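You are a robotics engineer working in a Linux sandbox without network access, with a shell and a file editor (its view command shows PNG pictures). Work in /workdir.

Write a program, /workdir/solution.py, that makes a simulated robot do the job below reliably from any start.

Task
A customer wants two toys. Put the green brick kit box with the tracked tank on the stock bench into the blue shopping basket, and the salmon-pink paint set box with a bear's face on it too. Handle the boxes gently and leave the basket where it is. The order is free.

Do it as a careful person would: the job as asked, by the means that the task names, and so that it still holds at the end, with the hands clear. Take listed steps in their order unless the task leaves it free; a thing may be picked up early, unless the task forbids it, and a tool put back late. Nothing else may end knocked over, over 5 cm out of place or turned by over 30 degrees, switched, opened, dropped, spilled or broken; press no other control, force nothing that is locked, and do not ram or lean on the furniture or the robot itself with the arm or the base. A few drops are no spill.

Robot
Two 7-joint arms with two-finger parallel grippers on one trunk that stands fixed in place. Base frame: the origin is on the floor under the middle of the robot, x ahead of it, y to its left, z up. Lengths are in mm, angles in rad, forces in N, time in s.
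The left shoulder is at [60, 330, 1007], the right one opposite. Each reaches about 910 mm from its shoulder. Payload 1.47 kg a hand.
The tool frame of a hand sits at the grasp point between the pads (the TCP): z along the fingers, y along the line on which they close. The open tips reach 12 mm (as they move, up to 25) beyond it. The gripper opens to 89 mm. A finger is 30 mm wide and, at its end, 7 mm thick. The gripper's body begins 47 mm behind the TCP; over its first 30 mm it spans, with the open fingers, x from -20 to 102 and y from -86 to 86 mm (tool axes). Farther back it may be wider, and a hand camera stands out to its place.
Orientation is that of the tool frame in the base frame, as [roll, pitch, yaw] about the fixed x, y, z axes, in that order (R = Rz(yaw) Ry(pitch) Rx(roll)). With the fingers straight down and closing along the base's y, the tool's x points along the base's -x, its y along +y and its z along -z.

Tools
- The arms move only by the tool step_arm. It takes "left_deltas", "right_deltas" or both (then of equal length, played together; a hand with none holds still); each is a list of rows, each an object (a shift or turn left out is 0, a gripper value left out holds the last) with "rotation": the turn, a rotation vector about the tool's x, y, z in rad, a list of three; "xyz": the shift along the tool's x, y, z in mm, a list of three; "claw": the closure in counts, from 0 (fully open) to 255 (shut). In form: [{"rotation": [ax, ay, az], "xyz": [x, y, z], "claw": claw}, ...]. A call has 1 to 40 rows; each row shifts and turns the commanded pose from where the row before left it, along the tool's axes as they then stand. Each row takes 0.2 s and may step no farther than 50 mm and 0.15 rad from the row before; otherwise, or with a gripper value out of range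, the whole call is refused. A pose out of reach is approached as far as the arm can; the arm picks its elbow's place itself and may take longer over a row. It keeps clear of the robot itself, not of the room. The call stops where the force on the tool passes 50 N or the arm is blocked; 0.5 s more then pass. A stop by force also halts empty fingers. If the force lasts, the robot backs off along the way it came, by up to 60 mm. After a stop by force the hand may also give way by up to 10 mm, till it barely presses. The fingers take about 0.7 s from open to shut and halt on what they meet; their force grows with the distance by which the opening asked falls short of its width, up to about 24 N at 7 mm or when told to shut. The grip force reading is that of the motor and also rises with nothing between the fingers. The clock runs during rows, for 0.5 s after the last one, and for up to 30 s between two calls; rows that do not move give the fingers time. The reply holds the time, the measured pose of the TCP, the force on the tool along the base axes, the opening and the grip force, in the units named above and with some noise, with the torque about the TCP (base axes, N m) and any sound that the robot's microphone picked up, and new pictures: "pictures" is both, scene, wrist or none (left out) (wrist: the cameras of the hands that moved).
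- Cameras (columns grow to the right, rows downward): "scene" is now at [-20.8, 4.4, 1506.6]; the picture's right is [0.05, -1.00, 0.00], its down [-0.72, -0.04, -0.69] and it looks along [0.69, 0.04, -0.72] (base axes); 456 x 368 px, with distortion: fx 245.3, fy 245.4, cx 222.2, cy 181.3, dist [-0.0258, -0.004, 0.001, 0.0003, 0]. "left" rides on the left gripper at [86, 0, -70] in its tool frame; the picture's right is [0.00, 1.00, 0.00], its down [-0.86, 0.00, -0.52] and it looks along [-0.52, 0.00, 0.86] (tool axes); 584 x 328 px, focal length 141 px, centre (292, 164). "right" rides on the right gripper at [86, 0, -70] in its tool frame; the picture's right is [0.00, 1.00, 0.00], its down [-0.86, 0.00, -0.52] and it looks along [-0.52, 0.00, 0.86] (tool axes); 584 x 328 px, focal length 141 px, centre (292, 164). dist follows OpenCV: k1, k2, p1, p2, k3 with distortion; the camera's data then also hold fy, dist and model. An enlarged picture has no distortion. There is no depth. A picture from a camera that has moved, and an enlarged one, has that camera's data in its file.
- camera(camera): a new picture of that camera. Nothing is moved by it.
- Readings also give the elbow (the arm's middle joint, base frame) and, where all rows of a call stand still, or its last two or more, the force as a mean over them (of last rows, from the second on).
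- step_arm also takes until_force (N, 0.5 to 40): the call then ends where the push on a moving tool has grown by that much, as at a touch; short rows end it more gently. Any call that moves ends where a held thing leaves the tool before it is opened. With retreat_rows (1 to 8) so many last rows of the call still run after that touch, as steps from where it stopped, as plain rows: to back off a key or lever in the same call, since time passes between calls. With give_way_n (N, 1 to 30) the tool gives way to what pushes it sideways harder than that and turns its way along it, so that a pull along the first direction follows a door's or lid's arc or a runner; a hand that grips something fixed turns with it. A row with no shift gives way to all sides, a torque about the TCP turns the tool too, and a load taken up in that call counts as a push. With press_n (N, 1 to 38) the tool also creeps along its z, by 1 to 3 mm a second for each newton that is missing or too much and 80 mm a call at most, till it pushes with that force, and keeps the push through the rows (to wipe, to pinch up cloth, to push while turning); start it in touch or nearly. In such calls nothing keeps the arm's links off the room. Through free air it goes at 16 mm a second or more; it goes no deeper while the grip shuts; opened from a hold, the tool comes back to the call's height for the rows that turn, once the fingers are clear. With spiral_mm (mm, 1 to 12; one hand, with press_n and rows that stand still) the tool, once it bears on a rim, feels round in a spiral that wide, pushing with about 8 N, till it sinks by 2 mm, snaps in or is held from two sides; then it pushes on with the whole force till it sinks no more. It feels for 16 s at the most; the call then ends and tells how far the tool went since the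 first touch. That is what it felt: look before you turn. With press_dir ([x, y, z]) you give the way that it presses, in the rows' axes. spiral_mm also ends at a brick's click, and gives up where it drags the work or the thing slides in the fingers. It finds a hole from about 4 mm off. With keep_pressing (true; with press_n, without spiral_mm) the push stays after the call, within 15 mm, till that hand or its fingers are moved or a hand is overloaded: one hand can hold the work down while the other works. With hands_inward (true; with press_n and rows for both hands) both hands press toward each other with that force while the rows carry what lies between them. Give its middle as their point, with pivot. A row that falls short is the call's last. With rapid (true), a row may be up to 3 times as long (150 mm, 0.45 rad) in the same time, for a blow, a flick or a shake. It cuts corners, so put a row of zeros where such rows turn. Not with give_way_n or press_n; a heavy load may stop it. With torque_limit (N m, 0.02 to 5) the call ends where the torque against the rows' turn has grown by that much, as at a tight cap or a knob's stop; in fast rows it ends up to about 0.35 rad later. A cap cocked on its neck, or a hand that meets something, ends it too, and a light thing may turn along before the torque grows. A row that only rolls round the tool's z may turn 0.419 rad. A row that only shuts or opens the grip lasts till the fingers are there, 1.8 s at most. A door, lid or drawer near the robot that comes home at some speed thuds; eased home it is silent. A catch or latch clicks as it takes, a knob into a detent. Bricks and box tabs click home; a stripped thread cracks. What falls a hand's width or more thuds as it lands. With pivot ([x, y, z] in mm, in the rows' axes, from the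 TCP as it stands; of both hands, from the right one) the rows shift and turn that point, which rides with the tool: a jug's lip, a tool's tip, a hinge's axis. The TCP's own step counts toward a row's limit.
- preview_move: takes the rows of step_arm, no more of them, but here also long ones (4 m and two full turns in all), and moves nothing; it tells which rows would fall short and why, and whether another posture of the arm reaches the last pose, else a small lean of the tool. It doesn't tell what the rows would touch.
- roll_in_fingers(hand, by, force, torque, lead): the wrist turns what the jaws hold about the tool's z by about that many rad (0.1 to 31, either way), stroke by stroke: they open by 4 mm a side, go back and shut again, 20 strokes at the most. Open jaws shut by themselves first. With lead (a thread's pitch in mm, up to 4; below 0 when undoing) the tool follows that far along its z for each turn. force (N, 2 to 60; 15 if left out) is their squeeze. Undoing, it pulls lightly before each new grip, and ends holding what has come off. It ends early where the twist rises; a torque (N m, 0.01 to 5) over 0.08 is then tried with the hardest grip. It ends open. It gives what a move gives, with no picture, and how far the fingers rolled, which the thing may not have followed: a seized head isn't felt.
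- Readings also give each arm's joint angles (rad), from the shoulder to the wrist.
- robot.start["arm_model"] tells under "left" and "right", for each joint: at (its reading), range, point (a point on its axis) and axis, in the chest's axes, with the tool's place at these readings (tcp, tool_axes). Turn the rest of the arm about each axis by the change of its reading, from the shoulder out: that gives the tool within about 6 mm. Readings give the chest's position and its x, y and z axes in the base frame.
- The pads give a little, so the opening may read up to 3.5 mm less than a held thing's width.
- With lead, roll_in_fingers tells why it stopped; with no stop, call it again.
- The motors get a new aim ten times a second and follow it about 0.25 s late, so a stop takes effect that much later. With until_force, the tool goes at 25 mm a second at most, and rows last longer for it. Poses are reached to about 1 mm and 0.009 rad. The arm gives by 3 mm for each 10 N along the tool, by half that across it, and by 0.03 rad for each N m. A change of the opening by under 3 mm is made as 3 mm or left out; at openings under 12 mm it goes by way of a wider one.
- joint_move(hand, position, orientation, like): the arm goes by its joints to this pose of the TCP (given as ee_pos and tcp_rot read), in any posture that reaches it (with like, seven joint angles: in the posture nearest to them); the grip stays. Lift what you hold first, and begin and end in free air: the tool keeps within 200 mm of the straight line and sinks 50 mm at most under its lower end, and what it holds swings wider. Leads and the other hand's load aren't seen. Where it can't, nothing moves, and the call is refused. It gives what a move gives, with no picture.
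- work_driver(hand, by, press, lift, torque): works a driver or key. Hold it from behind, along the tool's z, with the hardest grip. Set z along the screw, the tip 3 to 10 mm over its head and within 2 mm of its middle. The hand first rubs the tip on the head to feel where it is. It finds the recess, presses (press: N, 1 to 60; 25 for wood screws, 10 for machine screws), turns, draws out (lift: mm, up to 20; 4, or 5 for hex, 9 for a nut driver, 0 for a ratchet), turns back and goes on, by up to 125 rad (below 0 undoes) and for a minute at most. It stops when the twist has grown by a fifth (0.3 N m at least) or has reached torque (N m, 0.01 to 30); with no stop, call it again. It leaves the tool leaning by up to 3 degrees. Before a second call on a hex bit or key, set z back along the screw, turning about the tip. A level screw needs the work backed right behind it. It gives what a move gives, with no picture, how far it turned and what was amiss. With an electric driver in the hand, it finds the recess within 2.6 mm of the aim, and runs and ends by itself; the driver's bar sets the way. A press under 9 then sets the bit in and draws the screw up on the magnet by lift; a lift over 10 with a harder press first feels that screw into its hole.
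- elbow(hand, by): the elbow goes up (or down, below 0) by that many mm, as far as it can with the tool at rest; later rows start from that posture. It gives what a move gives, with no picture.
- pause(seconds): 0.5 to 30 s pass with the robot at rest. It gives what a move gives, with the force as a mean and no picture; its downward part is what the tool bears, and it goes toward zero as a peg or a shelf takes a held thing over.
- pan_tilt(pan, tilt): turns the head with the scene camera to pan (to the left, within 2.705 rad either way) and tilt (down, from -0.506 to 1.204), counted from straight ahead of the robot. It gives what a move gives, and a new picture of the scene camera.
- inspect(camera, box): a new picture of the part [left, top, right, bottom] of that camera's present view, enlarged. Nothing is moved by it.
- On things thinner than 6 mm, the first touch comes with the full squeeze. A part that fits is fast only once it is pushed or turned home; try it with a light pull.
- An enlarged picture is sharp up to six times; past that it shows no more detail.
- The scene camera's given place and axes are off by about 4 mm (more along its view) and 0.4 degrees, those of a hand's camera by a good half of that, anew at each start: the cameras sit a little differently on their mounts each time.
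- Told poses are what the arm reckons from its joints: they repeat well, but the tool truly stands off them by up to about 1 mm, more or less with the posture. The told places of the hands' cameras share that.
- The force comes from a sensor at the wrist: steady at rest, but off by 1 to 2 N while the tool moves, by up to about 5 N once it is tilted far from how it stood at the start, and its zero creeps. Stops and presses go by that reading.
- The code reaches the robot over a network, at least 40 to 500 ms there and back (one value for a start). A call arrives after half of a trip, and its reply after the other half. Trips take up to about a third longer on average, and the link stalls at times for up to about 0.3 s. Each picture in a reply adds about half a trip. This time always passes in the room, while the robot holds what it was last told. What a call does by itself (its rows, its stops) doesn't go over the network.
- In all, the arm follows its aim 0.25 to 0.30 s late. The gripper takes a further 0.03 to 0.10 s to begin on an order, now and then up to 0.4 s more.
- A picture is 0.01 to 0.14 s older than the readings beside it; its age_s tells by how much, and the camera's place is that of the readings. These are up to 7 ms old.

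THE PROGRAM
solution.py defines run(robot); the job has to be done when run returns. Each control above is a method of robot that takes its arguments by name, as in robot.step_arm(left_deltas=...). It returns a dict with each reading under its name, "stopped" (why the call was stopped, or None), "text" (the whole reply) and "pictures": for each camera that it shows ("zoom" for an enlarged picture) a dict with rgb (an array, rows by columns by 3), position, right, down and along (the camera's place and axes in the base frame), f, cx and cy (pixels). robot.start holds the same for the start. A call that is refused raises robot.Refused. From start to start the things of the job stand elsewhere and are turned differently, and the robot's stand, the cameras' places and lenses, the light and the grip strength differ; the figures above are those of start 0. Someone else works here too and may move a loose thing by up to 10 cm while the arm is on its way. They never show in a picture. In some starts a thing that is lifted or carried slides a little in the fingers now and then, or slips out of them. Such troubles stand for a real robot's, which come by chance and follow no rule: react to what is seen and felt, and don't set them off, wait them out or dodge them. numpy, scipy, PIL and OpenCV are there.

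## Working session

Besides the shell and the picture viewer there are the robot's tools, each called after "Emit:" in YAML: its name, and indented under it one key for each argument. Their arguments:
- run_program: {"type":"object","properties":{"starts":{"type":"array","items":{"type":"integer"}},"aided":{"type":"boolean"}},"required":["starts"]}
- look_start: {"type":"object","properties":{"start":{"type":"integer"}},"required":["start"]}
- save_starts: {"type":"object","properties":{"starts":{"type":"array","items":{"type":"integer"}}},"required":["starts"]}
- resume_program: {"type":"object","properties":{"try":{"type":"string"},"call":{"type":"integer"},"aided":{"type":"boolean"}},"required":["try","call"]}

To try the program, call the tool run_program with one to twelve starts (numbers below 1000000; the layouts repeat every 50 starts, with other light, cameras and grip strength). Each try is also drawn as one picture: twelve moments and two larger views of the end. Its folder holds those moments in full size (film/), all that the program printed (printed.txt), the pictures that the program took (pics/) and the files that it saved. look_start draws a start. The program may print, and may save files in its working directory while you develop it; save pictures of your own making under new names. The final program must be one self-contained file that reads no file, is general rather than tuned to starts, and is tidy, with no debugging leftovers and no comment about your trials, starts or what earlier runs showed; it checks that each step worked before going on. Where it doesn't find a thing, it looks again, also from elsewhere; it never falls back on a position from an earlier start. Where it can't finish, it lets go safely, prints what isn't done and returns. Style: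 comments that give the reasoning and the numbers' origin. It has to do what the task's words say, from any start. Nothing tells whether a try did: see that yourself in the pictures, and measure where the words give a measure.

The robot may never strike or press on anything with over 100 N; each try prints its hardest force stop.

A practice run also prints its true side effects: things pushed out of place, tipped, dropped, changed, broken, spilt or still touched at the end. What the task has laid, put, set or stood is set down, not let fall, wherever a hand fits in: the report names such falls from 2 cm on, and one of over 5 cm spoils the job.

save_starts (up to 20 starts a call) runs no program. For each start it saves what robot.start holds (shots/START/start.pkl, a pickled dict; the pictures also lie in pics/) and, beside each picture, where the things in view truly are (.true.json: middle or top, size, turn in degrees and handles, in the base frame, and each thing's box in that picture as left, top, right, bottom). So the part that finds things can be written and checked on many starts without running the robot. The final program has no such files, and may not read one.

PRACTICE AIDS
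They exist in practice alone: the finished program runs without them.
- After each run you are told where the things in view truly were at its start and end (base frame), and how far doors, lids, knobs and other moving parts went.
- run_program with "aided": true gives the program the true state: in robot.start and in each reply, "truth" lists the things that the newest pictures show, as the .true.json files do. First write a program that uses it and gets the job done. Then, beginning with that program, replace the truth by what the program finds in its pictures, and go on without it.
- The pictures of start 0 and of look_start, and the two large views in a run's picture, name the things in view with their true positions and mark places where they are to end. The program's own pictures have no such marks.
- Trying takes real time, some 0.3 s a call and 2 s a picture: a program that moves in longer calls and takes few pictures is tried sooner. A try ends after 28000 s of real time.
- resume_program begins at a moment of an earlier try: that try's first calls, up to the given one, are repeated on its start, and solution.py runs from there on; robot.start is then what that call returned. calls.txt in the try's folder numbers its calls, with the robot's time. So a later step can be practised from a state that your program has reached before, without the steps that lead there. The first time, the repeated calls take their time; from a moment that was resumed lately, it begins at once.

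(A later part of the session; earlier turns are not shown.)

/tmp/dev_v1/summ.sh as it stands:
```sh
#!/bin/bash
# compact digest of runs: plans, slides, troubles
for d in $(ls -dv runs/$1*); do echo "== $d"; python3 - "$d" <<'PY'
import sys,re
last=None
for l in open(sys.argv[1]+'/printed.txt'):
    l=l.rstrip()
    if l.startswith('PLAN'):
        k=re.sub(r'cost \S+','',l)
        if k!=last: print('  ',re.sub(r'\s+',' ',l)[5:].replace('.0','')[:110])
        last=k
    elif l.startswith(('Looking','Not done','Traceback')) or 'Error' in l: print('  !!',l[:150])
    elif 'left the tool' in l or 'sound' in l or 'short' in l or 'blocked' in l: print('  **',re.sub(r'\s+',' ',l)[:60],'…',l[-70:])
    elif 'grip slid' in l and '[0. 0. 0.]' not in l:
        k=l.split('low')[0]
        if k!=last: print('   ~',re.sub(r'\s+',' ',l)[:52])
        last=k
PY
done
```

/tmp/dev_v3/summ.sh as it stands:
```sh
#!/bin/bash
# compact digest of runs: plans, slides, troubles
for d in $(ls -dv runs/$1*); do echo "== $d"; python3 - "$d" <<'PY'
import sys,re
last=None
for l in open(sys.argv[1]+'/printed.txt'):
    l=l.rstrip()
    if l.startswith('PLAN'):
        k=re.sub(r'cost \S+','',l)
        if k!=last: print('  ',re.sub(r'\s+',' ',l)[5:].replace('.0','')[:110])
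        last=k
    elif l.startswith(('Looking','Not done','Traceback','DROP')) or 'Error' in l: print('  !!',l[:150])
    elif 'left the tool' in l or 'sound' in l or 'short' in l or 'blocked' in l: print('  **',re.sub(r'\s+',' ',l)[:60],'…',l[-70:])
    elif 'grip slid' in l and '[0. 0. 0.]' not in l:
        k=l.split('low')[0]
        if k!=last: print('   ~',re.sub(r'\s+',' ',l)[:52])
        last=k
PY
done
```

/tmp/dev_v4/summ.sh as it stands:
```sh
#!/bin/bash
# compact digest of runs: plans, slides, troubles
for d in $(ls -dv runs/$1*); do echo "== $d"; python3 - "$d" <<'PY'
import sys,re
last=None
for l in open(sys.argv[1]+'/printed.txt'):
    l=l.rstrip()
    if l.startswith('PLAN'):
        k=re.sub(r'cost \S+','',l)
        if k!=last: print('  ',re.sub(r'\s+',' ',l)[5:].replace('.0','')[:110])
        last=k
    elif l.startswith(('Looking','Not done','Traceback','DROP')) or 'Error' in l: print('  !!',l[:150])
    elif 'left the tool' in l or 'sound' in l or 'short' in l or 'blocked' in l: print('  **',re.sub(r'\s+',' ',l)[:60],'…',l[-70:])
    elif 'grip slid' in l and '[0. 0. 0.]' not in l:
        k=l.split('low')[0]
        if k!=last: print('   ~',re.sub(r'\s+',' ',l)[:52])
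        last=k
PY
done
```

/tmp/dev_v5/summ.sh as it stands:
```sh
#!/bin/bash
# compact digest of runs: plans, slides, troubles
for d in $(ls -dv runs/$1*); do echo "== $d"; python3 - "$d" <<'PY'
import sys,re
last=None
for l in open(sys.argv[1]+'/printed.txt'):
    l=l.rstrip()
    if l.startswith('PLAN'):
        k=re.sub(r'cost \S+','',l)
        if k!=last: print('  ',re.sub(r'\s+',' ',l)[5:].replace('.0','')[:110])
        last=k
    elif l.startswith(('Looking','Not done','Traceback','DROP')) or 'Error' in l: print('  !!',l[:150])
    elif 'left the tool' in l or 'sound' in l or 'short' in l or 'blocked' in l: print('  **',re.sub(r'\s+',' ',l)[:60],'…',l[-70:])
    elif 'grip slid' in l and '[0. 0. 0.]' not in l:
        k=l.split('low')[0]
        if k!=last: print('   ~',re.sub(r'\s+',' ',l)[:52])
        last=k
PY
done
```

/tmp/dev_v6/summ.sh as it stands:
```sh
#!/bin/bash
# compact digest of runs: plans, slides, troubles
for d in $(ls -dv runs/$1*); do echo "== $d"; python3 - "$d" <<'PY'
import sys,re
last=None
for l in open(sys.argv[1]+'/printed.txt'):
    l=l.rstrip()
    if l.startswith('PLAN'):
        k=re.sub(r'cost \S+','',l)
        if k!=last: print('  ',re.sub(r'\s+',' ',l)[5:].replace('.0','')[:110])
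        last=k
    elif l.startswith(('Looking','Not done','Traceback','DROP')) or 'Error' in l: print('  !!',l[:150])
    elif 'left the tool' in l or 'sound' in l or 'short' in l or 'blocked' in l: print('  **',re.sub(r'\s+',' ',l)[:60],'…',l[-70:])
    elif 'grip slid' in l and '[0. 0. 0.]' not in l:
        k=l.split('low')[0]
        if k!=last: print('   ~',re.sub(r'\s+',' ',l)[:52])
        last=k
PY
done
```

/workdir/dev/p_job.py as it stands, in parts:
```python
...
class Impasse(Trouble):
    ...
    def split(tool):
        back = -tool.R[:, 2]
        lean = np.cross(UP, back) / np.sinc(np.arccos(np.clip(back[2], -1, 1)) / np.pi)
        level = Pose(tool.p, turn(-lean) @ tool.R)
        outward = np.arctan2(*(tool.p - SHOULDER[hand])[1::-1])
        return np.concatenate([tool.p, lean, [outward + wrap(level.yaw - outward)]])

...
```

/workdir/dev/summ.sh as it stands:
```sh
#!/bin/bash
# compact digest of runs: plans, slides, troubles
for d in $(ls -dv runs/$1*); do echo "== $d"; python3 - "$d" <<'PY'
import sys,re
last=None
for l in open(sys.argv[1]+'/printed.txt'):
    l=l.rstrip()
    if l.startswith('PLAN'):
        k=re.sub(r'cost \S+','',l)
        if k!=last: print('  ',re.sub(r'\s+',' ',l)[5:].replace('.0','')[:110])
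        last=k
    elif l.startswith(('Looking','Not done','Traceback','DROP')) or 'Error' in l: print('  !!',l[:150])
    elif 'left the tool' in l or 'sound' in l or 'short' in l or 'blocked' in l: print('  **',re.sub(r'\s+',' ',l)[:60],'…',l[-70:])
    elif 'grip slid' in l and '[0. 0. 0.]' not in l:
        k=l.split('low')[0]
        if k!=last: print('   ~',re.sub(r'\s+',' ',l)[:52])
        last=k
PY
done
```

```bash
cd /workdir && grep -n -B6 -A6 'passed\|50 N\|force on the tool pass' runs/049_start412/printed.txt | cut -c1-260 | head -60; echo; sed -n '/PLAN swing/,/didn.t come up/p' runs/049_start412/printed.txt | head -12 | cut -c1-260; echo; grep -n 'lift<advance\|fingers<lift\|grip slid' runs/049_start407/printed.txt | cut -c1-125 | sed -n 8,50p
```

```text
16-        truth [('brick', [401.0, -437.0, 900.0], -8.0, 0), ('shopp', [559.0, -58.0, 908.0], 4.0, 0), ('craft', [441.0, 206.0, 905.0], -141.0, 0)]
17-PLAN turns [438.  206.7 905. ] yaw 37.3 tilt 0 h210 left 26
18-PLAN swing [ 438.  207. 1006.] [509. 302. 895.] [ 28. -62.] yaw [37. 37.]
19- 12   39.5 l travel<swing<_swing<turn_u [414, 188, 1279] F [0.1, -0.3, -0.3] w 88.7 0.0 el [-14, 165, 1243] q7 0.6 
20- 14   52.7 l swing<_swing<turn_upright< [438, 206, 991] F [0.1, -0.1, 0.1] w 88.7 0.1 el [-75, 129, 1179] q7 0.6 
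21- 15   54.8 l fingers<swing<_swing<turn_ [438, 206, 991] F [-0.2, 0.4, 2.4] w 52.4 28.0 el [-75, 129, 1180] q7 0.6 
22: 16   61.4 l swing<_swing<turn_upright< [509, 300, 987] F [-1.1, 0.5, 1.7] w 52.1 27.2 el [210, 450, 1235] q7 0.9 stopped in row 29 (left hand): the force on the tool passed its limit at 60 N (the readings are from after the stop); the commanded pose is now
23: 17   63.0 l swing<_swing<turn_upright< [517, 304, 987] F [-1.0, 0.3, 3.7] w 52.4 27.6 el [224, 453, 1223] q7 0.9 stopped in row 4 (left hand): the force on the tool passed its limit at 69 N (the readings are from after the stop); the commanded pose is now 
24- 18   64.9 l fingers<swing<_swing<turn_ [517, 304, 987] F [-0.2, -0.4, 0.2] w 88.7 0.0 el [224, 453, 1223] q7 0.9 
25-Looking again (staging) the fallen box didn't come up
26- 19   66.8 l withdraw<_run              [532, 317, 1043] F [-0.5, -0.1, -0.1] w 88.7 0.1 el [241, 443, 1214] q7 0.9 
27- 20   68.2 l withdraw<_run              [518, 317, 1120] F [-0.1, -0.2, -0.4] w 88.7 0.1 el [245, 427, 1219] q7 1.0 
28- 21   71.7 l travel<park<park_both<surv [331, 520, 1271] F [-0.1, -0.2, -0.3] w 88.7 0.0 el [58, 208, 1278] q7 -1.0 
29- 22   73.9 l park<park_both<survey<w<_r [330, 520, 1270] F [-0.2, -0.6, -0.1] w 88.7 0.1 el [-43, 280, 1282] q7 -0.7 

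PLAN swing [ 438.  207. 1006.] [509. 302. 895.] [ 28. -62.] yaw [37. 37.]
 12   39.5 l travel<swing<_swing<turn_u [414, 188, 1279] F [0.1, -0.3, -0.3] w 88.7 0.0 el [-14, 165, 1243] q7 0.6 
 14   52.7 l swing<_swing<turn_upright< [438, 206, 991] F [0.1, -0.1, 0.1] w 88.7 0.1 el [-75, 129, 1179] q7 0.6 
 15   54.8 l fingers<swing<_swing<turn_ [438, 206, 991] F [-0.2, 0.4, 2.4] w 52.4 28.0 el [-75, 129, 1180] q7 0.6 
 16   61.4 l swing<_swing<turn_upright< [509, 300, 987] F [-1.1, 0.5, 1.7] w 52.1 27.2 el [210, 450, 1235] q7 0.9 stopped in row 29 (left hand): the force on the tool passed its limit at 60 N (the readings are from after the stop); the commanded pose is now th
 17   63.0 l swing<_swing<turn_upright< [517, 304, 987] F [-1.0, 0.3, 3.7] w 52.4 27.6 el [224, 453, 1223] q7 0.9 stopped in row 4 (left hand): the force on the tool passed its limit at 69 N (the readings are from after the stop); the commanded pose is now the
 18   64.9 l fingers<swing<_swing<turn_ [517, 304, 987] F [-0.2, -0.4, 0.2] w 88.7 0.0 el [224, 453, 1223] q7 0.9 
Looking again (staging) the fallen box didn't come up
PLAN swing [ 462.  266. 1006.] [510. 301. 895.] [ 28. -62.] yaw [36. 36.]
 32  107.2 l travel<swing<_swing<turn_u [437, 248, 1280] F [-0.1, -0.5, -0.1] w 88.7 0.0 el [-7, 181, 1256] q7 0.5 
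 34  120.4 l swing<_swing<turn_upright< [460, 267, 990] F [-0.3, -0.5, -0.1] w 88.7 0.1 el [-48, 146, 1215] q7 0.5 
 35  122.1 l fingers<swing<_swing<turn_ [461, 266, 991] F [-0.1, -0.8, -0.2] w 52.4 26.8 el [-48, 146, 1215] q7 0.5 

117: 80  234.0 l fingers<lift<_run          [442, 291, 930] F [-0.4, -0.5, 0.3] w 53.2 27.7 el [38, 292, 1301] q7 0.0 
119:        grip slid [0. 0. 0.] turn 0.0 low 801 [441.9 290.8 880.9] yaw 4.1 tilt 0 h160
123:        grip slid [0. 0. 0.] turn 0.0 low 1065 [ 443.5  291.3 1145.2] yaw 4.1 tilt 0 h160
126:        grip slid [0. 0. 0.] turn 0.0 low 1065 [ 423.5  231.3 1145.7] yaw -15.1 tilt 0 h160
156:106  297.7 r fingers<lift<advance       [439, -334, 1002] F [0.1, 1.3, -0.2] w 59.1 27.5 el [-112, -453, 1217] q7 -1.5 
158:        grip slid [0. 0. 0.] turn 0.0 low 799 [ 478.5 -302.4  899.6] yaw 38.7 tilt 0 h200
159:108  299.1 r lift<advance               [439, -333, 1016] F [0.9, 1.3, -4.2] w 59.1 27.4 el [-117, -445, 1217] q7 -1.4 
160:109  300.4 r lift<advance               [439, -333, 1087] F [0.7, 1.2, -0.5] w 0.0 20.8 el [-133, -420, 1215] q7 -1.3 sto
187:126  342.6 r fingers<lift<advance       [429, -343, 997] F [0.8, 0.8, -0.2] w 59.5 27.1 el [-115, -418, 1231] q7 -1.4 
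189:        grip slid [0. 0. 0.] turn 0.0 low 800 [ 468.4 -310.7  899.9] yaw 39.1 tilt 0 h200
190:128  344.2 r lift<advance               [431, -342, 1014] F [-2.0, 1.4, 2.8] w 59.8 4.9 el [-119, -413, 1230] q7 -1.3 
220:148  389.2 r fingers<lift<advance       [427, -345, 997] F [0.9, 1.4, -0.2] w 59.5 27.5 el [-115, -415, 1232] q7 -1.4 
222:        grip slid [0. 0. 0.] turn 0.0 low 800 [ 465.1 -312.9  900.1] yaw 40.5 tilt 0 h200
223:150  391.0 r lift<advance               [428, -344, 1013] F [-1.4, 0.4, 2.2] w 59.5 21.3 el [-119, -412, 1230] q7 -1.4 
253:170  435.3 r fingers<lift<advance       [426, -345, 997] F [2.1, 1.3, -0.3] w 59.5 27.1 el [-116, -420, 1230] q7 -1.4 
255:        grip slid [0. 0. 0.] turn 0.0 low 800 [ 464.5 -312.2  900.2] yaw 40.7 tilt 0 h200
256:172  437.0 r lift<advance               [428, -345, 1011] F [0.6, 1.2, -4.4] w 59.1 28.0 el [-118, -415, 1230] q7 -1.4 
257:173  438.7 r lift<advance               [426, -344, 1105] F [0.8, 1.1, -0.1] w 0.0 20.2 el [-133, -394, 1224] q7 -1.2 sto
284:190  481.9 r fingers<lift<advance       [407, -364, 1002] F [0.5, 1.1, 0.7] w 59.1 27.8 el [-152, -438, 1186] q7 -1.4 
286:        grip slid [0. 0. 0.] turn 0.0 low 801 [ 445.5 -331.1  900.9] yaw 40.6 tilt 0 h200
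287:192  483.3 r lift<advance               [407, -364, 1017] F [1.1, 1.1, -4.3] w 59.1 27.7 el [-155, -433, 1184] q7 -1.4 
288:193  485.1 r lift<advance               [407, -365, 1136] F [0.7, 1.2, -0.2] w 0.0 21.1 el [-159, -418, 1188] q7 -1.1 sto
313:208  525.4 r fingers<lift<advance       [380, -384, 1002] F [0.9, 1.4, 0.7] w 59.1 27.5 el [-182, -421, 1155] q7 -1.3 
315:        grip slid [0. 0. 0.] turn 0.0 low 801 [ 418.9 -352.   900.7] yaw 40.1 tilt 0 h200
316:210  526.8 r lift<advance               [380, -384, 1017] F [0.9, 0.9, -4.4] w 59.1 27.4 el [-184, -419, 1153] q7 -1.3 
317:211  528.4 r lift<advance               [380, -384, 1114] F [0.9, 1.0, -0.4] w 0.0 22.1 el [-183, -415, 1155] q7 -1.1 sto
342:226  570.4 r fingers<lift<advance       [364, -405, 1003] F [0.5, 2.3, 2.5] w 59.1 27.5 el [-190, -426, 1137] q7 -1.4 
344:        grip slid [0. 0. 0.] turn 0.0 low 801 [ 400.6 -370.2  901.6] yaw 43.6 tilt 0 h200
345:228  571.9 r lift<advance               [363, -404, 1016] F [0.7, 1.0, -4.5] w 59.1 27.2 el [-190, -426, 1137] q7 -1.3 
346:229  573.3 r lift<advance               [363, -404, 1096] F [0.5, 1.2, -0.6] w 0.0 21.2 el [-188, -428, 1140] q7 -1.2 sto
373:246  620.4 r fingers<lift<advance       [352, -419, 1002] F [1.2, 0.8, -0.2] w 59.5 27.4 el [-190, -433, 1131] q7 -1.4 
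375:        grip slid [0. 0. 0.] turn 0.0 low 800 [ 386.8 -382.2  900.3] yaw 46.9 tilt 0 h200
376:248  621.8 r lift<advance               [353, -420, 1017] F [0.7, 0.8, -4.5] w 59.5 27.3 el [-190, -433, 1132] q7 -1.3 
377:249  623.3 r lift<advance               [352, -419, 1105] F [0.9, 1.2, -0.3] w 0.0 20.8 el [-186, -437, 1136] q7 -1.2 sto
404:266  672.9 r fingers<lift<advance       [342, -442, 1002] F [0.8, 0.5, -0.3] w 59.1 28.0 el [-186, -449, 1124] q7 -1.4 
406:        grip slid [0. 0. 0.] turn 0.0 low 798 [ 373.3 -403.2  899.4] yaw 50.8 tilt 0 h200
407:268  674.5 r lift<advance               [343, -440, 1016] F [0.7, 1.1, -4.5] w 59.1 27.6 el [-186, -450, 1124] q7 -1.4 
408:269  676.7 r lift<advance               [342, -441, 1171] F [1.3, 1.0, -0.3] w 0.0 20.6 el [-168, -461, 1147] q7 -1.1 sto
521:342 1010.5 l fingers<lift<advance       [414, 232, 997] F [-1.7, 0.4, -0.4] w 52.5 27.5 el [-116, 145, 1160] q7 0.8 
523:        grip slid [0. 0. 0.] turn 0.0 low 800 [435.3 251.1 904.9] yaw 42.8 tilt 0 h210
524:344 1011.8 l lift<advance               [414, 232, 1012] F [-2.2, 0.5, -2.3] w 52.5 27.8 el [-117, 147, 1161] q7 0.8 
525:345 1015.2 l lift<advance               [416, 232, 1262] F [-1.9, 0.1, -2.8] w 52.5 27.9 el [-51, 156, 1222] q7 0.6 
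527:        grip slid [0. 0. 0.] turn 0.0 low 1065 [ 436.6  251.5 1170.3] yaw 42.7 tilt 0 h210
```

View /workdir/runs/049_start407/film.png

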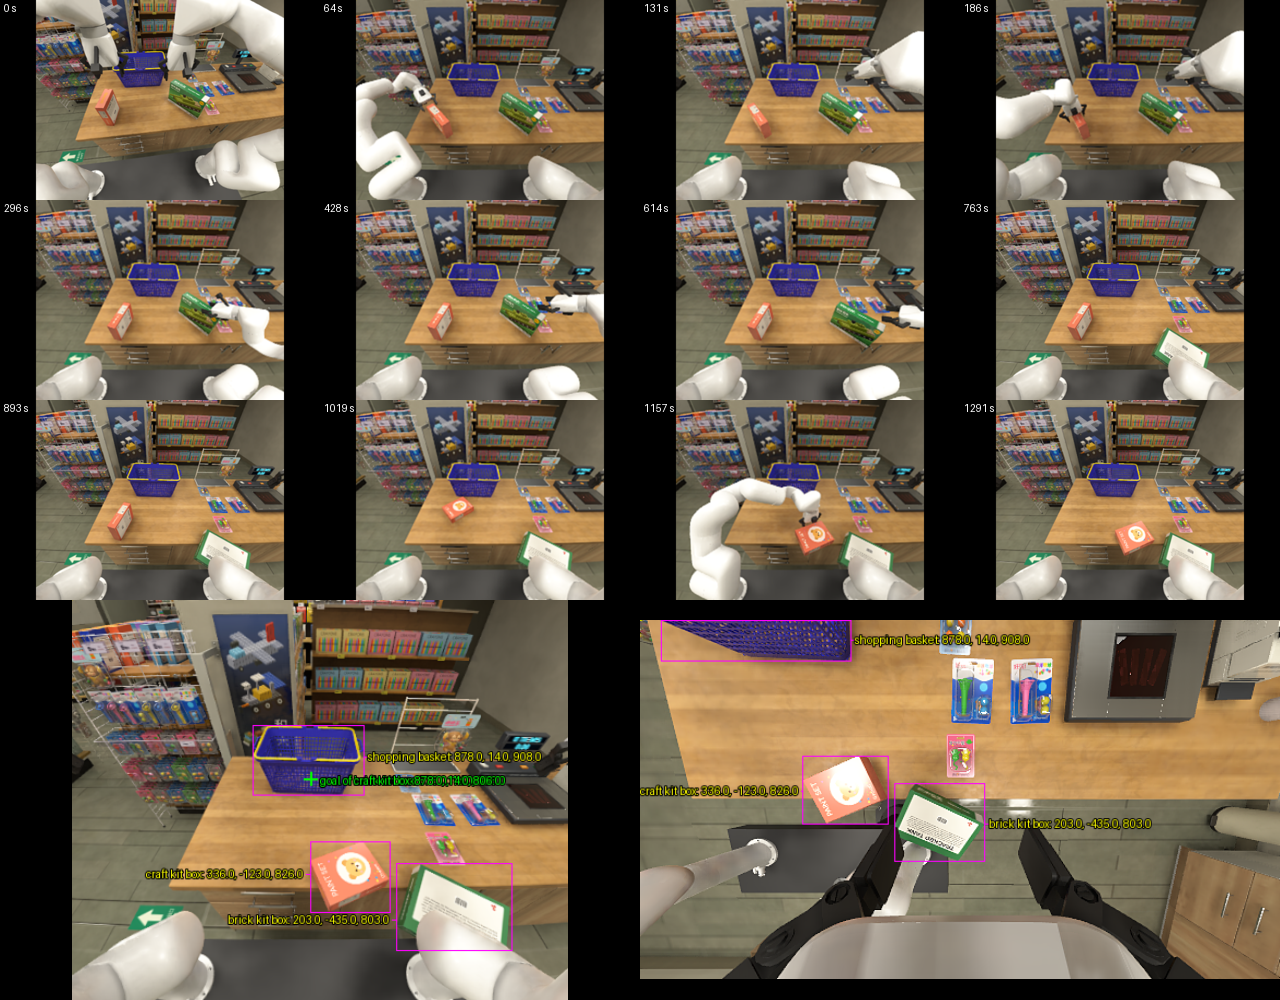

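```bash
cd /workdir && cat > /tmp/slips.py <<'E'
import re,glob,collections
rows=[]
for d in sorted(glob.glob('runs/0*')):
    try: L=open(d+'/printed.txt').read().split('\n')
    except: continue
    cur=None; plan=None; seq=[]
    for l in L:
        m=re.match(r'PLAN (green|salmon) \w+ cost \S+ tilt (\S+) \[\s*(\S+)\s+\S+\s+(\S+)\]',l)
        if m: plan=(m[1],float(m[2]),-float(m[3]),(200 if m[1]=='green' else 210)-float(m[4]))
        m=re.match(r'\s*\d+\s+(\S+) [lr] (\S+)\s*\[.*?(\d+)\] F .* w (\S+) (\S+)',l)
        if m and m[2].startswith('fingers<lift') and float(m[4])<70 and plan and '_run' not in m[2]:
            cur=dict(plan=plan,t0=float(m[1]),z0=int(m[3]),res='ok',slide=0,f=float(m[5])); seq.append(cur)
        elif m and cur and 'left the tool' in l and cur['res']=='ok':
            cur['res']='out'; cur['where']=m[2].split('<')[0]; cur['dz']=int(m[3])-cur['z0']; cur['dt']=float(m[1])-cur['t0']
        elif m and cur and m[2].startswith('fingers<let_go'): cur=None
        if cur and "didn't come up" in l and cur['res']=='ok': cur['res']='out'; cur['where']='first'; cur['dz']=15; cur['dt']=1.5
        m=re.search(r'grip slid \[\s*(\S+)\s+\S+\s+(\S+?)\s*\] turn (\S+)',l)
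        if m and cur: cur['slide']=max(cur['slide'],float(m[2]))
    if any(c['res']=='out' for c in seq):
        print(d[5:],' '.join(f"{c['plan'][0][0]}{c['plan'][3]:.0f}:"+(f"X{c['where'][0]}{c['dz']}" if c['res']=='out' else f"ok{c['slide']:.0f}") for c in seq))
    rows+=[(d,c,any(x['res']=='out' or x['slide']>5 for x in seq)) for c in seq]
by=collections.defaultdict(lambda:[0,0,0])
for d,c,act in rows:
    k=(c['plan'][0],int(c['plan'][3]//6*6)); by[k][0]+=1; by[k][1]+=c['res']=='out'; by[k][2]+=c['slide']>5
for k in sorted(by): print(k,by[k])
E
python3 /tmp/slips.py
```

```text
009_start50 g13:ok0 s13:Xl89 s13:ok30
009_start52 g13:Xl156 g13:ok0 s13:ok0
009_start54 g13:Xl140 g13:ok4 s13:ok17
009_start57 g3:ok0 s19:Xc269
009_start59 g13:Xl93 g13:Xl97 g13:ok0 s13:Xl84 s13:Xl93 s13:ok9
009_start61 g19:ok4 s19:Xl212 s19:Xl89 s19:Xl154 s19:Xc253
015_start115 s13:Xc270
023_start101 s25:Xc266
031_start153 g13:Xl93 g13:ok8 s19:ok4
031_start154 g13:Xl85 g13:Xl96 g13:ok9 s13:ok11
031_start156 g13:Xl97 g13:ok2 s13:Xs144
031_start157 g3:Xc273 g3:Xl133 g3:ok0 s13:ok0
031_start158 g19:Xc267 g13:ok0 s19:Xs163
031_start164 g8:Xl174 g8:Xl90 g8:Xl156 g8:ok3 s25:ok4
032_start152 g19:ok0 s19:Xl202 s19:Xc265 s19:Xl110 s19:ok21
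032_start160 g13:Xs180 g19:Xs180 g19:ok0 s19:ok0
033_start160 g13:ok2 s19:Xl83 s19:ok0 s19:ok0
033_start211 g19:Xl84 g19:Xl178 g19:ok0 s19:ok0 s19:ok20
033_start214 g8:ok5 s25:Xl89 s25:Xl98 s25:ok0 s25:ok0
034_start207 g3:Xc273 g3:ok0 s13:ok1
034_start209 g8:ok0 g8:ok0 s19:Xl94 s19:ok0 s19:ok0
034_start253 g13:ok5 s19:Xl143
034_start257 g3:Xl252 s13:Xl94 s19:ok4
034_start264 g8:ok0 s25:Xl94 s25:Xl84 s25:Xl85 s25:Xl142 s25:ok11
040_start257 g-77:ok0 s19:Xl89 s19:ok3
044_start33 s19:Xl117 s19:ok0
045_start33 s19:Xl265 s19:ok12
046_start70 g19:Xl112 g19:Xl264
046_start89 g19:ok15 s21:Xs158
048_start401 g13:Xl95 g19:Xc266 g1:ok0 g1:Xl111 g15:ok6 s19:ok0 s19:ok0 s25:ok0
049_start407 g-2:Xl85 g3:ok0 g3:ok0 g3:Xl108 g-2:Xl134 g-2:Xl112 g-2:Xl93 g-2:Xl103 g-2:Xl169 s13:Xc268
('green', -78) [1, 0, 0]
('green', -6) [6, 6, 0]
('green', 0) [15, 6, 0]
('green', 6) [13, 3, 1]
('green', 12) [38, 10, 6]
('green', 18) [28, 7, 2]
('green', 24) [7, 0, 1]
('salmon', 12) [28, 7, 7]
('salmon', 18) [68, 16, 7]
('salmon', 24) [16, 7, 1]
('salmon', 66) [1, 0, 0]
```

```bash
cd /workdir && dev/summ.sh 032_start160; dev/summ.sh 031_start156; dev/summ.sh 031_start158; grep SURVEY runs/032_start160/printed.txt runs/031_start15[68]/printed.txt | cut -c1-200; grep -n "left the tool" -B4 runs/049_start403/printed.txt | cut -c1-150; ls runs/031_start156; grep -c . runs/04[127]_*/printed.txt | tr '\n' ' ' | sed 's/runs.//g; s/.printed.txt//g'
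```

```text
== runs/032_start160
  !! DROP fake green [34.4 47.8  0. ] -0.25 own frame [49.4 32.2  0. ]
   green right cost 20.3/23 tilt 0 [-76. 0. 199.] askew 0 [[0, 20, 0], [0, 20, 0]] [ -6. -49.] -0
   green right cost 2/2.4 tilt 38 [-25. 0. 187.] askew 0 [[0, 0, 50], [0, 0, 0]] [ -6. -37.] -0
   green right cost 1.5/2.2 tilt 38 [ -0. 0. 187.] askew 0 [[0, 0, 50], [0, 0, 0]] [ -6. -37.] -0
   ~  grip slid [-0.8 0. 26.1] turn 2.3 low 1032 [ 688.9 
  **  26 96.8 r set_down<put_back [704, -270, 1168] F [-0.4, 0.0, … e held thing left the tool; the commanded pose is now the measured one
  !! Looking again: the brick kit box has slid to the fingers' ends
  !! DROP fake basket [-56.2  56.8   0. ] -0.03
   green right cost 0.8/1.9 tilt 28 [ -0. 0. 181.] askew 0 [[0, 0, 50], [0, 0, 50]] [ -6. -37.] -0
   ~  grip slid [-3.3 0. 17.7] turn 0.8 low 1043 [ 647.6 
  **  52 170.8 r set_down<put_back [659, -276, 1161] F [-0.7, 0.2 … e held thing left the tool; the commanded pose is now the measured one
  !! Looking again: the basket has been moved
   green right cost 1.1/2 tilt 28 [-25. 0. 181.] askew 0 [[0, 0, 0], [0, 0, 50]] [ -0. -37.] -0
  !! DROP fake salmon [ 49.4 -84.    0. ] -0.24 own frame [-74.4 -63.    0. ]
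   salmon left cost 25.1/26.3 tilt 28 [ -0. 0. 211.] askew -0.2 [[0, 20, 0], [0, 0, 50]] [-59. 52.] -0
  !! Looking again: the paint set box is no longer where it was
   salmon left cost 3.4/5.2 tilt 38 [ -0. 0. 197.] askew 0 [[0, 0, 150], [0, 0, 0]] [-44. 52.] -0
   salmon left cost 3/5.4 tilt 28 [ -0. 0. 191.] askew 0 [[0, 0, 150], [0, 0, 50]] [-59. 52.] -0
== runs/031_start156
   green right cost 1.3/2.3 tilt 38 [ -0. 0. 187.] askew 0 [[0, 0, 0], [0, 0, 50]] [ 0. -37.] -0
  **  18 60.5 r lift<advance [572, -327, 1085] F [-0.3, -1.3, 0.0 … e held thing left the tool; the commanded pose is now the measured one
  !! Looking again: the brick kit box slipped out
   green right cost 1.3/2.3 tilt 38 [ -0. 0. 187.] askew 0 [[0, 0, 0], [0, 0, 50]] [ -0. -37.] 0
   ~  grip slid [-1.7 0. 2.1] turn -1.5 low 1059 [ 664.4 
   salmon left cost 4.1/6.5 tilt 38 [ -0. 0. 197.] askew -0 [[0, 0, 150], [0, 0, 50]] [-59. 52.] -0
   salmon left cost 2.7/5.1 tilt 38 [ -0. 0. 197.] askew 0 [[0, 0, 150], [0, 0, 50]] [-59. 52.] -0
   ~  grip slid [-0.6 0. 5.3] turn 0.9 low 1058 [ 619.1 3
  **  74 223.1 l set_down<advance [636, 20, 1142] F [-0.1, -0.4,  … e held thing left the tool; the commanded pose is now the measured one
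  !! Looking again: the paint set box slipped out
== runs/031_start158
   green right cost 0.6/2 tilt 28 [ -0. 0. 181.] askew 0 [[0, 0, 0], [0, 0, 50]] [ 5. -37.] 7
  **  20 66.4 r cross<advance [529, -249, 1249] F [-0.1, -0.1, 0. … e held thing left the tool; the commanded pose is now the measured one
  !! Looking again: the brick kit box slipped out
   green right cost 2.7/3.2 tilt 28 [-50. 0. 181.] askew 0 [[0, 0, 0], [0, 0, 0]] [ -6. -37.] 0
   green right cost 3.2/3.5 tilt 38 [-25. 0. 187.] askew 0 [[0, 0, 50], [0, 0, 0]] [ 6. -37.] 0
   salmon left cost 0.7/3.1 tilt 28 [-14. 0. 191.] askew 0 [[0, 0, 0], [0, 0, 50]] [-59. 52.] -0
   ~  grip slid [ 1.5 -0. 14.6] turn -0.1 low 1049 [ 603.
   ~  grip slid [ 1.8 -0. 19.3] turn -0.8 low 1061 [ 547.
  **  76 237.3 l set_down<advance [556, 26, 1154] F [0.4, 0.6, 0. … e held thing left the tool; the commanded pose is now the measured one
  !! Looking again: the paint set box slipped out
runs/032_start160/printed.txt:SURVEY basket [650.1   0.7 803. ] yaw 0.1 tilt 0 | green [ 734.3 -265.   900. ] yaw 21.2 tilt 0 h200 | salmon [713.1 299.1 905. ] yaw 81.4 tilt 0 h210
runs/032_start160/printed.txt:SURVEY basket [650.2   0.6 803. ] yaw 0.1 tilt 0 | green [ 692.2 -271.7  900. ] yaw 24.8 tilt 0 h200 | salmon [712.5 298.6 905. ] yaw -98.4 tilt 0 h210
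runs/032_start160/printed.txt:SURVEY basket [650.3   0.9 803. ] yaw 0.1 tilt 0 | green [ 662.5 -273.   900. ] yaw 25.2 tilt 0 h200 | salmon [712.5 298.5 905. ] yaw 81.5 tilt 0 h210
runs/032_start160/printed.txt:SURVEY basket [651.3   2.7 803. ] yaw -0.0 tilt 0 | green [648.4 -37.  900. ] yaw -0.8 tilt 0 h200 | salmon [712.7 299.  905. ] yaw 80.2 tilt 0 h210
runs/032_start160/printed.txt:SURVEY basket [651.1   2.  803. ] yaw -0.0 tilt 0 | green [649.4 -37.9 900. ] yaw -1.2 tilt 0 h200 | salmon [713.1 297.1 905. ] yaw 80.2 tilt 0 h210
runs/032_start160/printed.txt:SURVEY basket [651.2   2.8 803. ] yaw -0.0 tilt 0 | green [649.1 -37.6 900. ] yaw -0.7 tilt 0 h200 | salmon [586.5  60.3 905. ] yaw 0.5 tilt 0 h210
runs/031_start156/printed.txt:SURVEY basket [713.1 -44.9 803. ] yaw -1.8 tilt 0 | green [ 572.2 -327.4  900. ] yaw 3.5 tilt 0 h200 | salmon [591.9 212.  905. ] yaw 65.3 tilt 0 h210
runs/031_start156/printed.txt:SURVEY basket [713.4 -44.6 803. ] yaw -1.8 tilt 0 | green [ 572.  -326.6  900. ] yaw 2.1 tilt 0 h200 | salmon [592.2 214.7 905. ] yaw 63.4 tilt 0 h210
runs/031_start156/printed.txt:SURVEY basket [717.7 -45.9 803. ] yaw -1.5 tilt 0 | green [709.7 -83.9 900. ] yaw -1.5 tilt 0 h200 | salmon [594.  212.5 905. ] yaw 64.4 tilt 0 h210
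runs/031_start156/printed.txt:SURVEY basket [717.8 -46.2 803. ] yaw -1.5 tilt 0 | green [709.5 -83.5 900. ] yaw -1.8 tilt 0 h200 | salmon [683.9  17.3 905. ] yaw -1.8 tilt 0 h210
runs/031_start158/printed.txt:SURVEY basket [650.4 -49.8 803. ] yaw 0.1 tilt 0 | green [ 476.4 -345.4  900. ] yaw 25.1 tilt 0 h200 | salmon [600.5 418.5 905. ] yaw -31.0 tilt 0 h210
runs/031_start158/printed.txt:SURVEY basket [651.8 -37.2 803. ] yaw 0.5 tilt 0 | green [ 515.2 -275.6  900. ] yaw 10.7 tilt 0 h200 | salmon [601.8 419.1 905. ] yaw -29.8 tilt 0 h210
runs/031_start158/printed.txt:SURVEY basket [652.3 -38.5 803. ] yaw 1.2 tilt 0 | green [651.5 -77.6 900. ] yaw 1.3 tilt 0 h200 | salmon [597.9 417.2 905. ] yaw -29.1 tilt 0 h210
runs/031_start158/printed.txt:SURVEY basket [652.  -38.7 803. ] yaw 1.0 tilt 0 | green [651.9 -78.2 900. ] yaw 1.0 tilt 0 h200 | salmon [568.7  27.  905. ] yaw 1.1 tilt 0 h210
18-PLAN swing [ 461.  231. 1005.] [486. 384. 957.] [90.  0.] yaw [82. 82.]
19- 12   42.1 l travel<swing<_swing<turn_u [453, 166, 1220] F [0.2, -0.1, -0.2] w 88.8 0.1 el [63, 32, 1011] q7 1.0 
20- 14   55.5 l swing<_swing<turn_upright< [460, 231, 990] F [0.2, 0.0, -0.2] w 88.8 0.1 el [4, 40, 969] q7 1.5 
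21- 15   57.6 l fingers<swing<_swing<turn_ [461, 230, 991] F [0.4, -0.2, -0.4] w 52.5 27.9 el [4, 40, 969] q7 1.5 
22: 16   61.7 l swing<_swing<turn_upright< [474, 298, 1050] F [0.4, 0.5, -0.3] w 11.2 3.2 el [29, 54, 1113] q7 1.2 stopped in row 17 (left hand): the 
--
68- 49  182.9 l fingers<lift<_run          [474, 250, 935] F [-0.2, 0.1, -0.1] w 52.5 27.4 el [83, 327, 1304] q7 -1.9 
69-        truth [('brick', [482.0, -221.0, 900.0], 180.0, 0), ('shopp', [739.0, 139.0, 908.0], 77.0, 0), ('craft', [474.0, 251.0, 880.0], -24.0, 90)]
70-        grip slid [0. 0. 0.] turn 0.0 low 800 [473.5 250.  880.3] yaw -100.9 tilt 0 h160
71- 51  185.2 l lift<_run                  [473, 251, 950] F [0.0, 0.2, -2.3] w 52.5 27.3 el [77, 328, 1304] q7 -1.8 
72: 52  188.6 l lift<_run                  [472, 251, 1179] F [0.1, 0.4, -0.3] w 0.0 16.3 el [76, 330, 1304] q7 -1.7 stopped in row 13 (left hand): th
--
91- 64  234.6 l fingers<lift<_run          [468, 222, 930] F [0.3, 0.0, 2.5] w 52.5 28.3 el [67, 278, 1300] q7 1.2 
92-        truth [('brick', [482.0, -221.0, 900.0], 180.0, 0), ('shopp', [739.0, 139.0, 908.0], 77.0, 0), ('craft', [469.0, 223.0, 880.0], 155.0, 90)]
93-        grip slid [0. 0. 0.] turn 0.0 low 801 [468.5 222.2 880.8] yaw 65.2 tilt 0 h160
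94- 66  237.0 l lift<_run                  [467, 222, 943] F [-0.7, 0.5, -2.5] w 52.5 27.8 el [59, 269, 1298] q7 1.2 
95: 67  239.6 l lift<_run                  [468, 223, 1095] F [0.0, 0.4, -0.1] w 0.0 19.8 el [44, 260, 1296] q7 1.2 stopped in row 9 (left hand): the 
calls.txt
film
film.png
log2.pkl
pics
printed.txt
solution.py
041_start20:0 041_start21:0 041_start22:2 041_start23:0 041_start24:2 041_start25:0 041_start26:0 041_start27:4 041_start28:2 041_start29:0 042_start30:0 042_start31:0 042_start32:2 042_start33:6 042_start34:0 042_start35:0 042_start36:0 042_start37:0 042_start38:0 042_start39:0 047_start40:2 047_start41:7 047_start42:0 047_start43:7 047_start44:3 047_start45:6 047_start46:0 047_start47:0 047_start48:1 047_start49:0 
```

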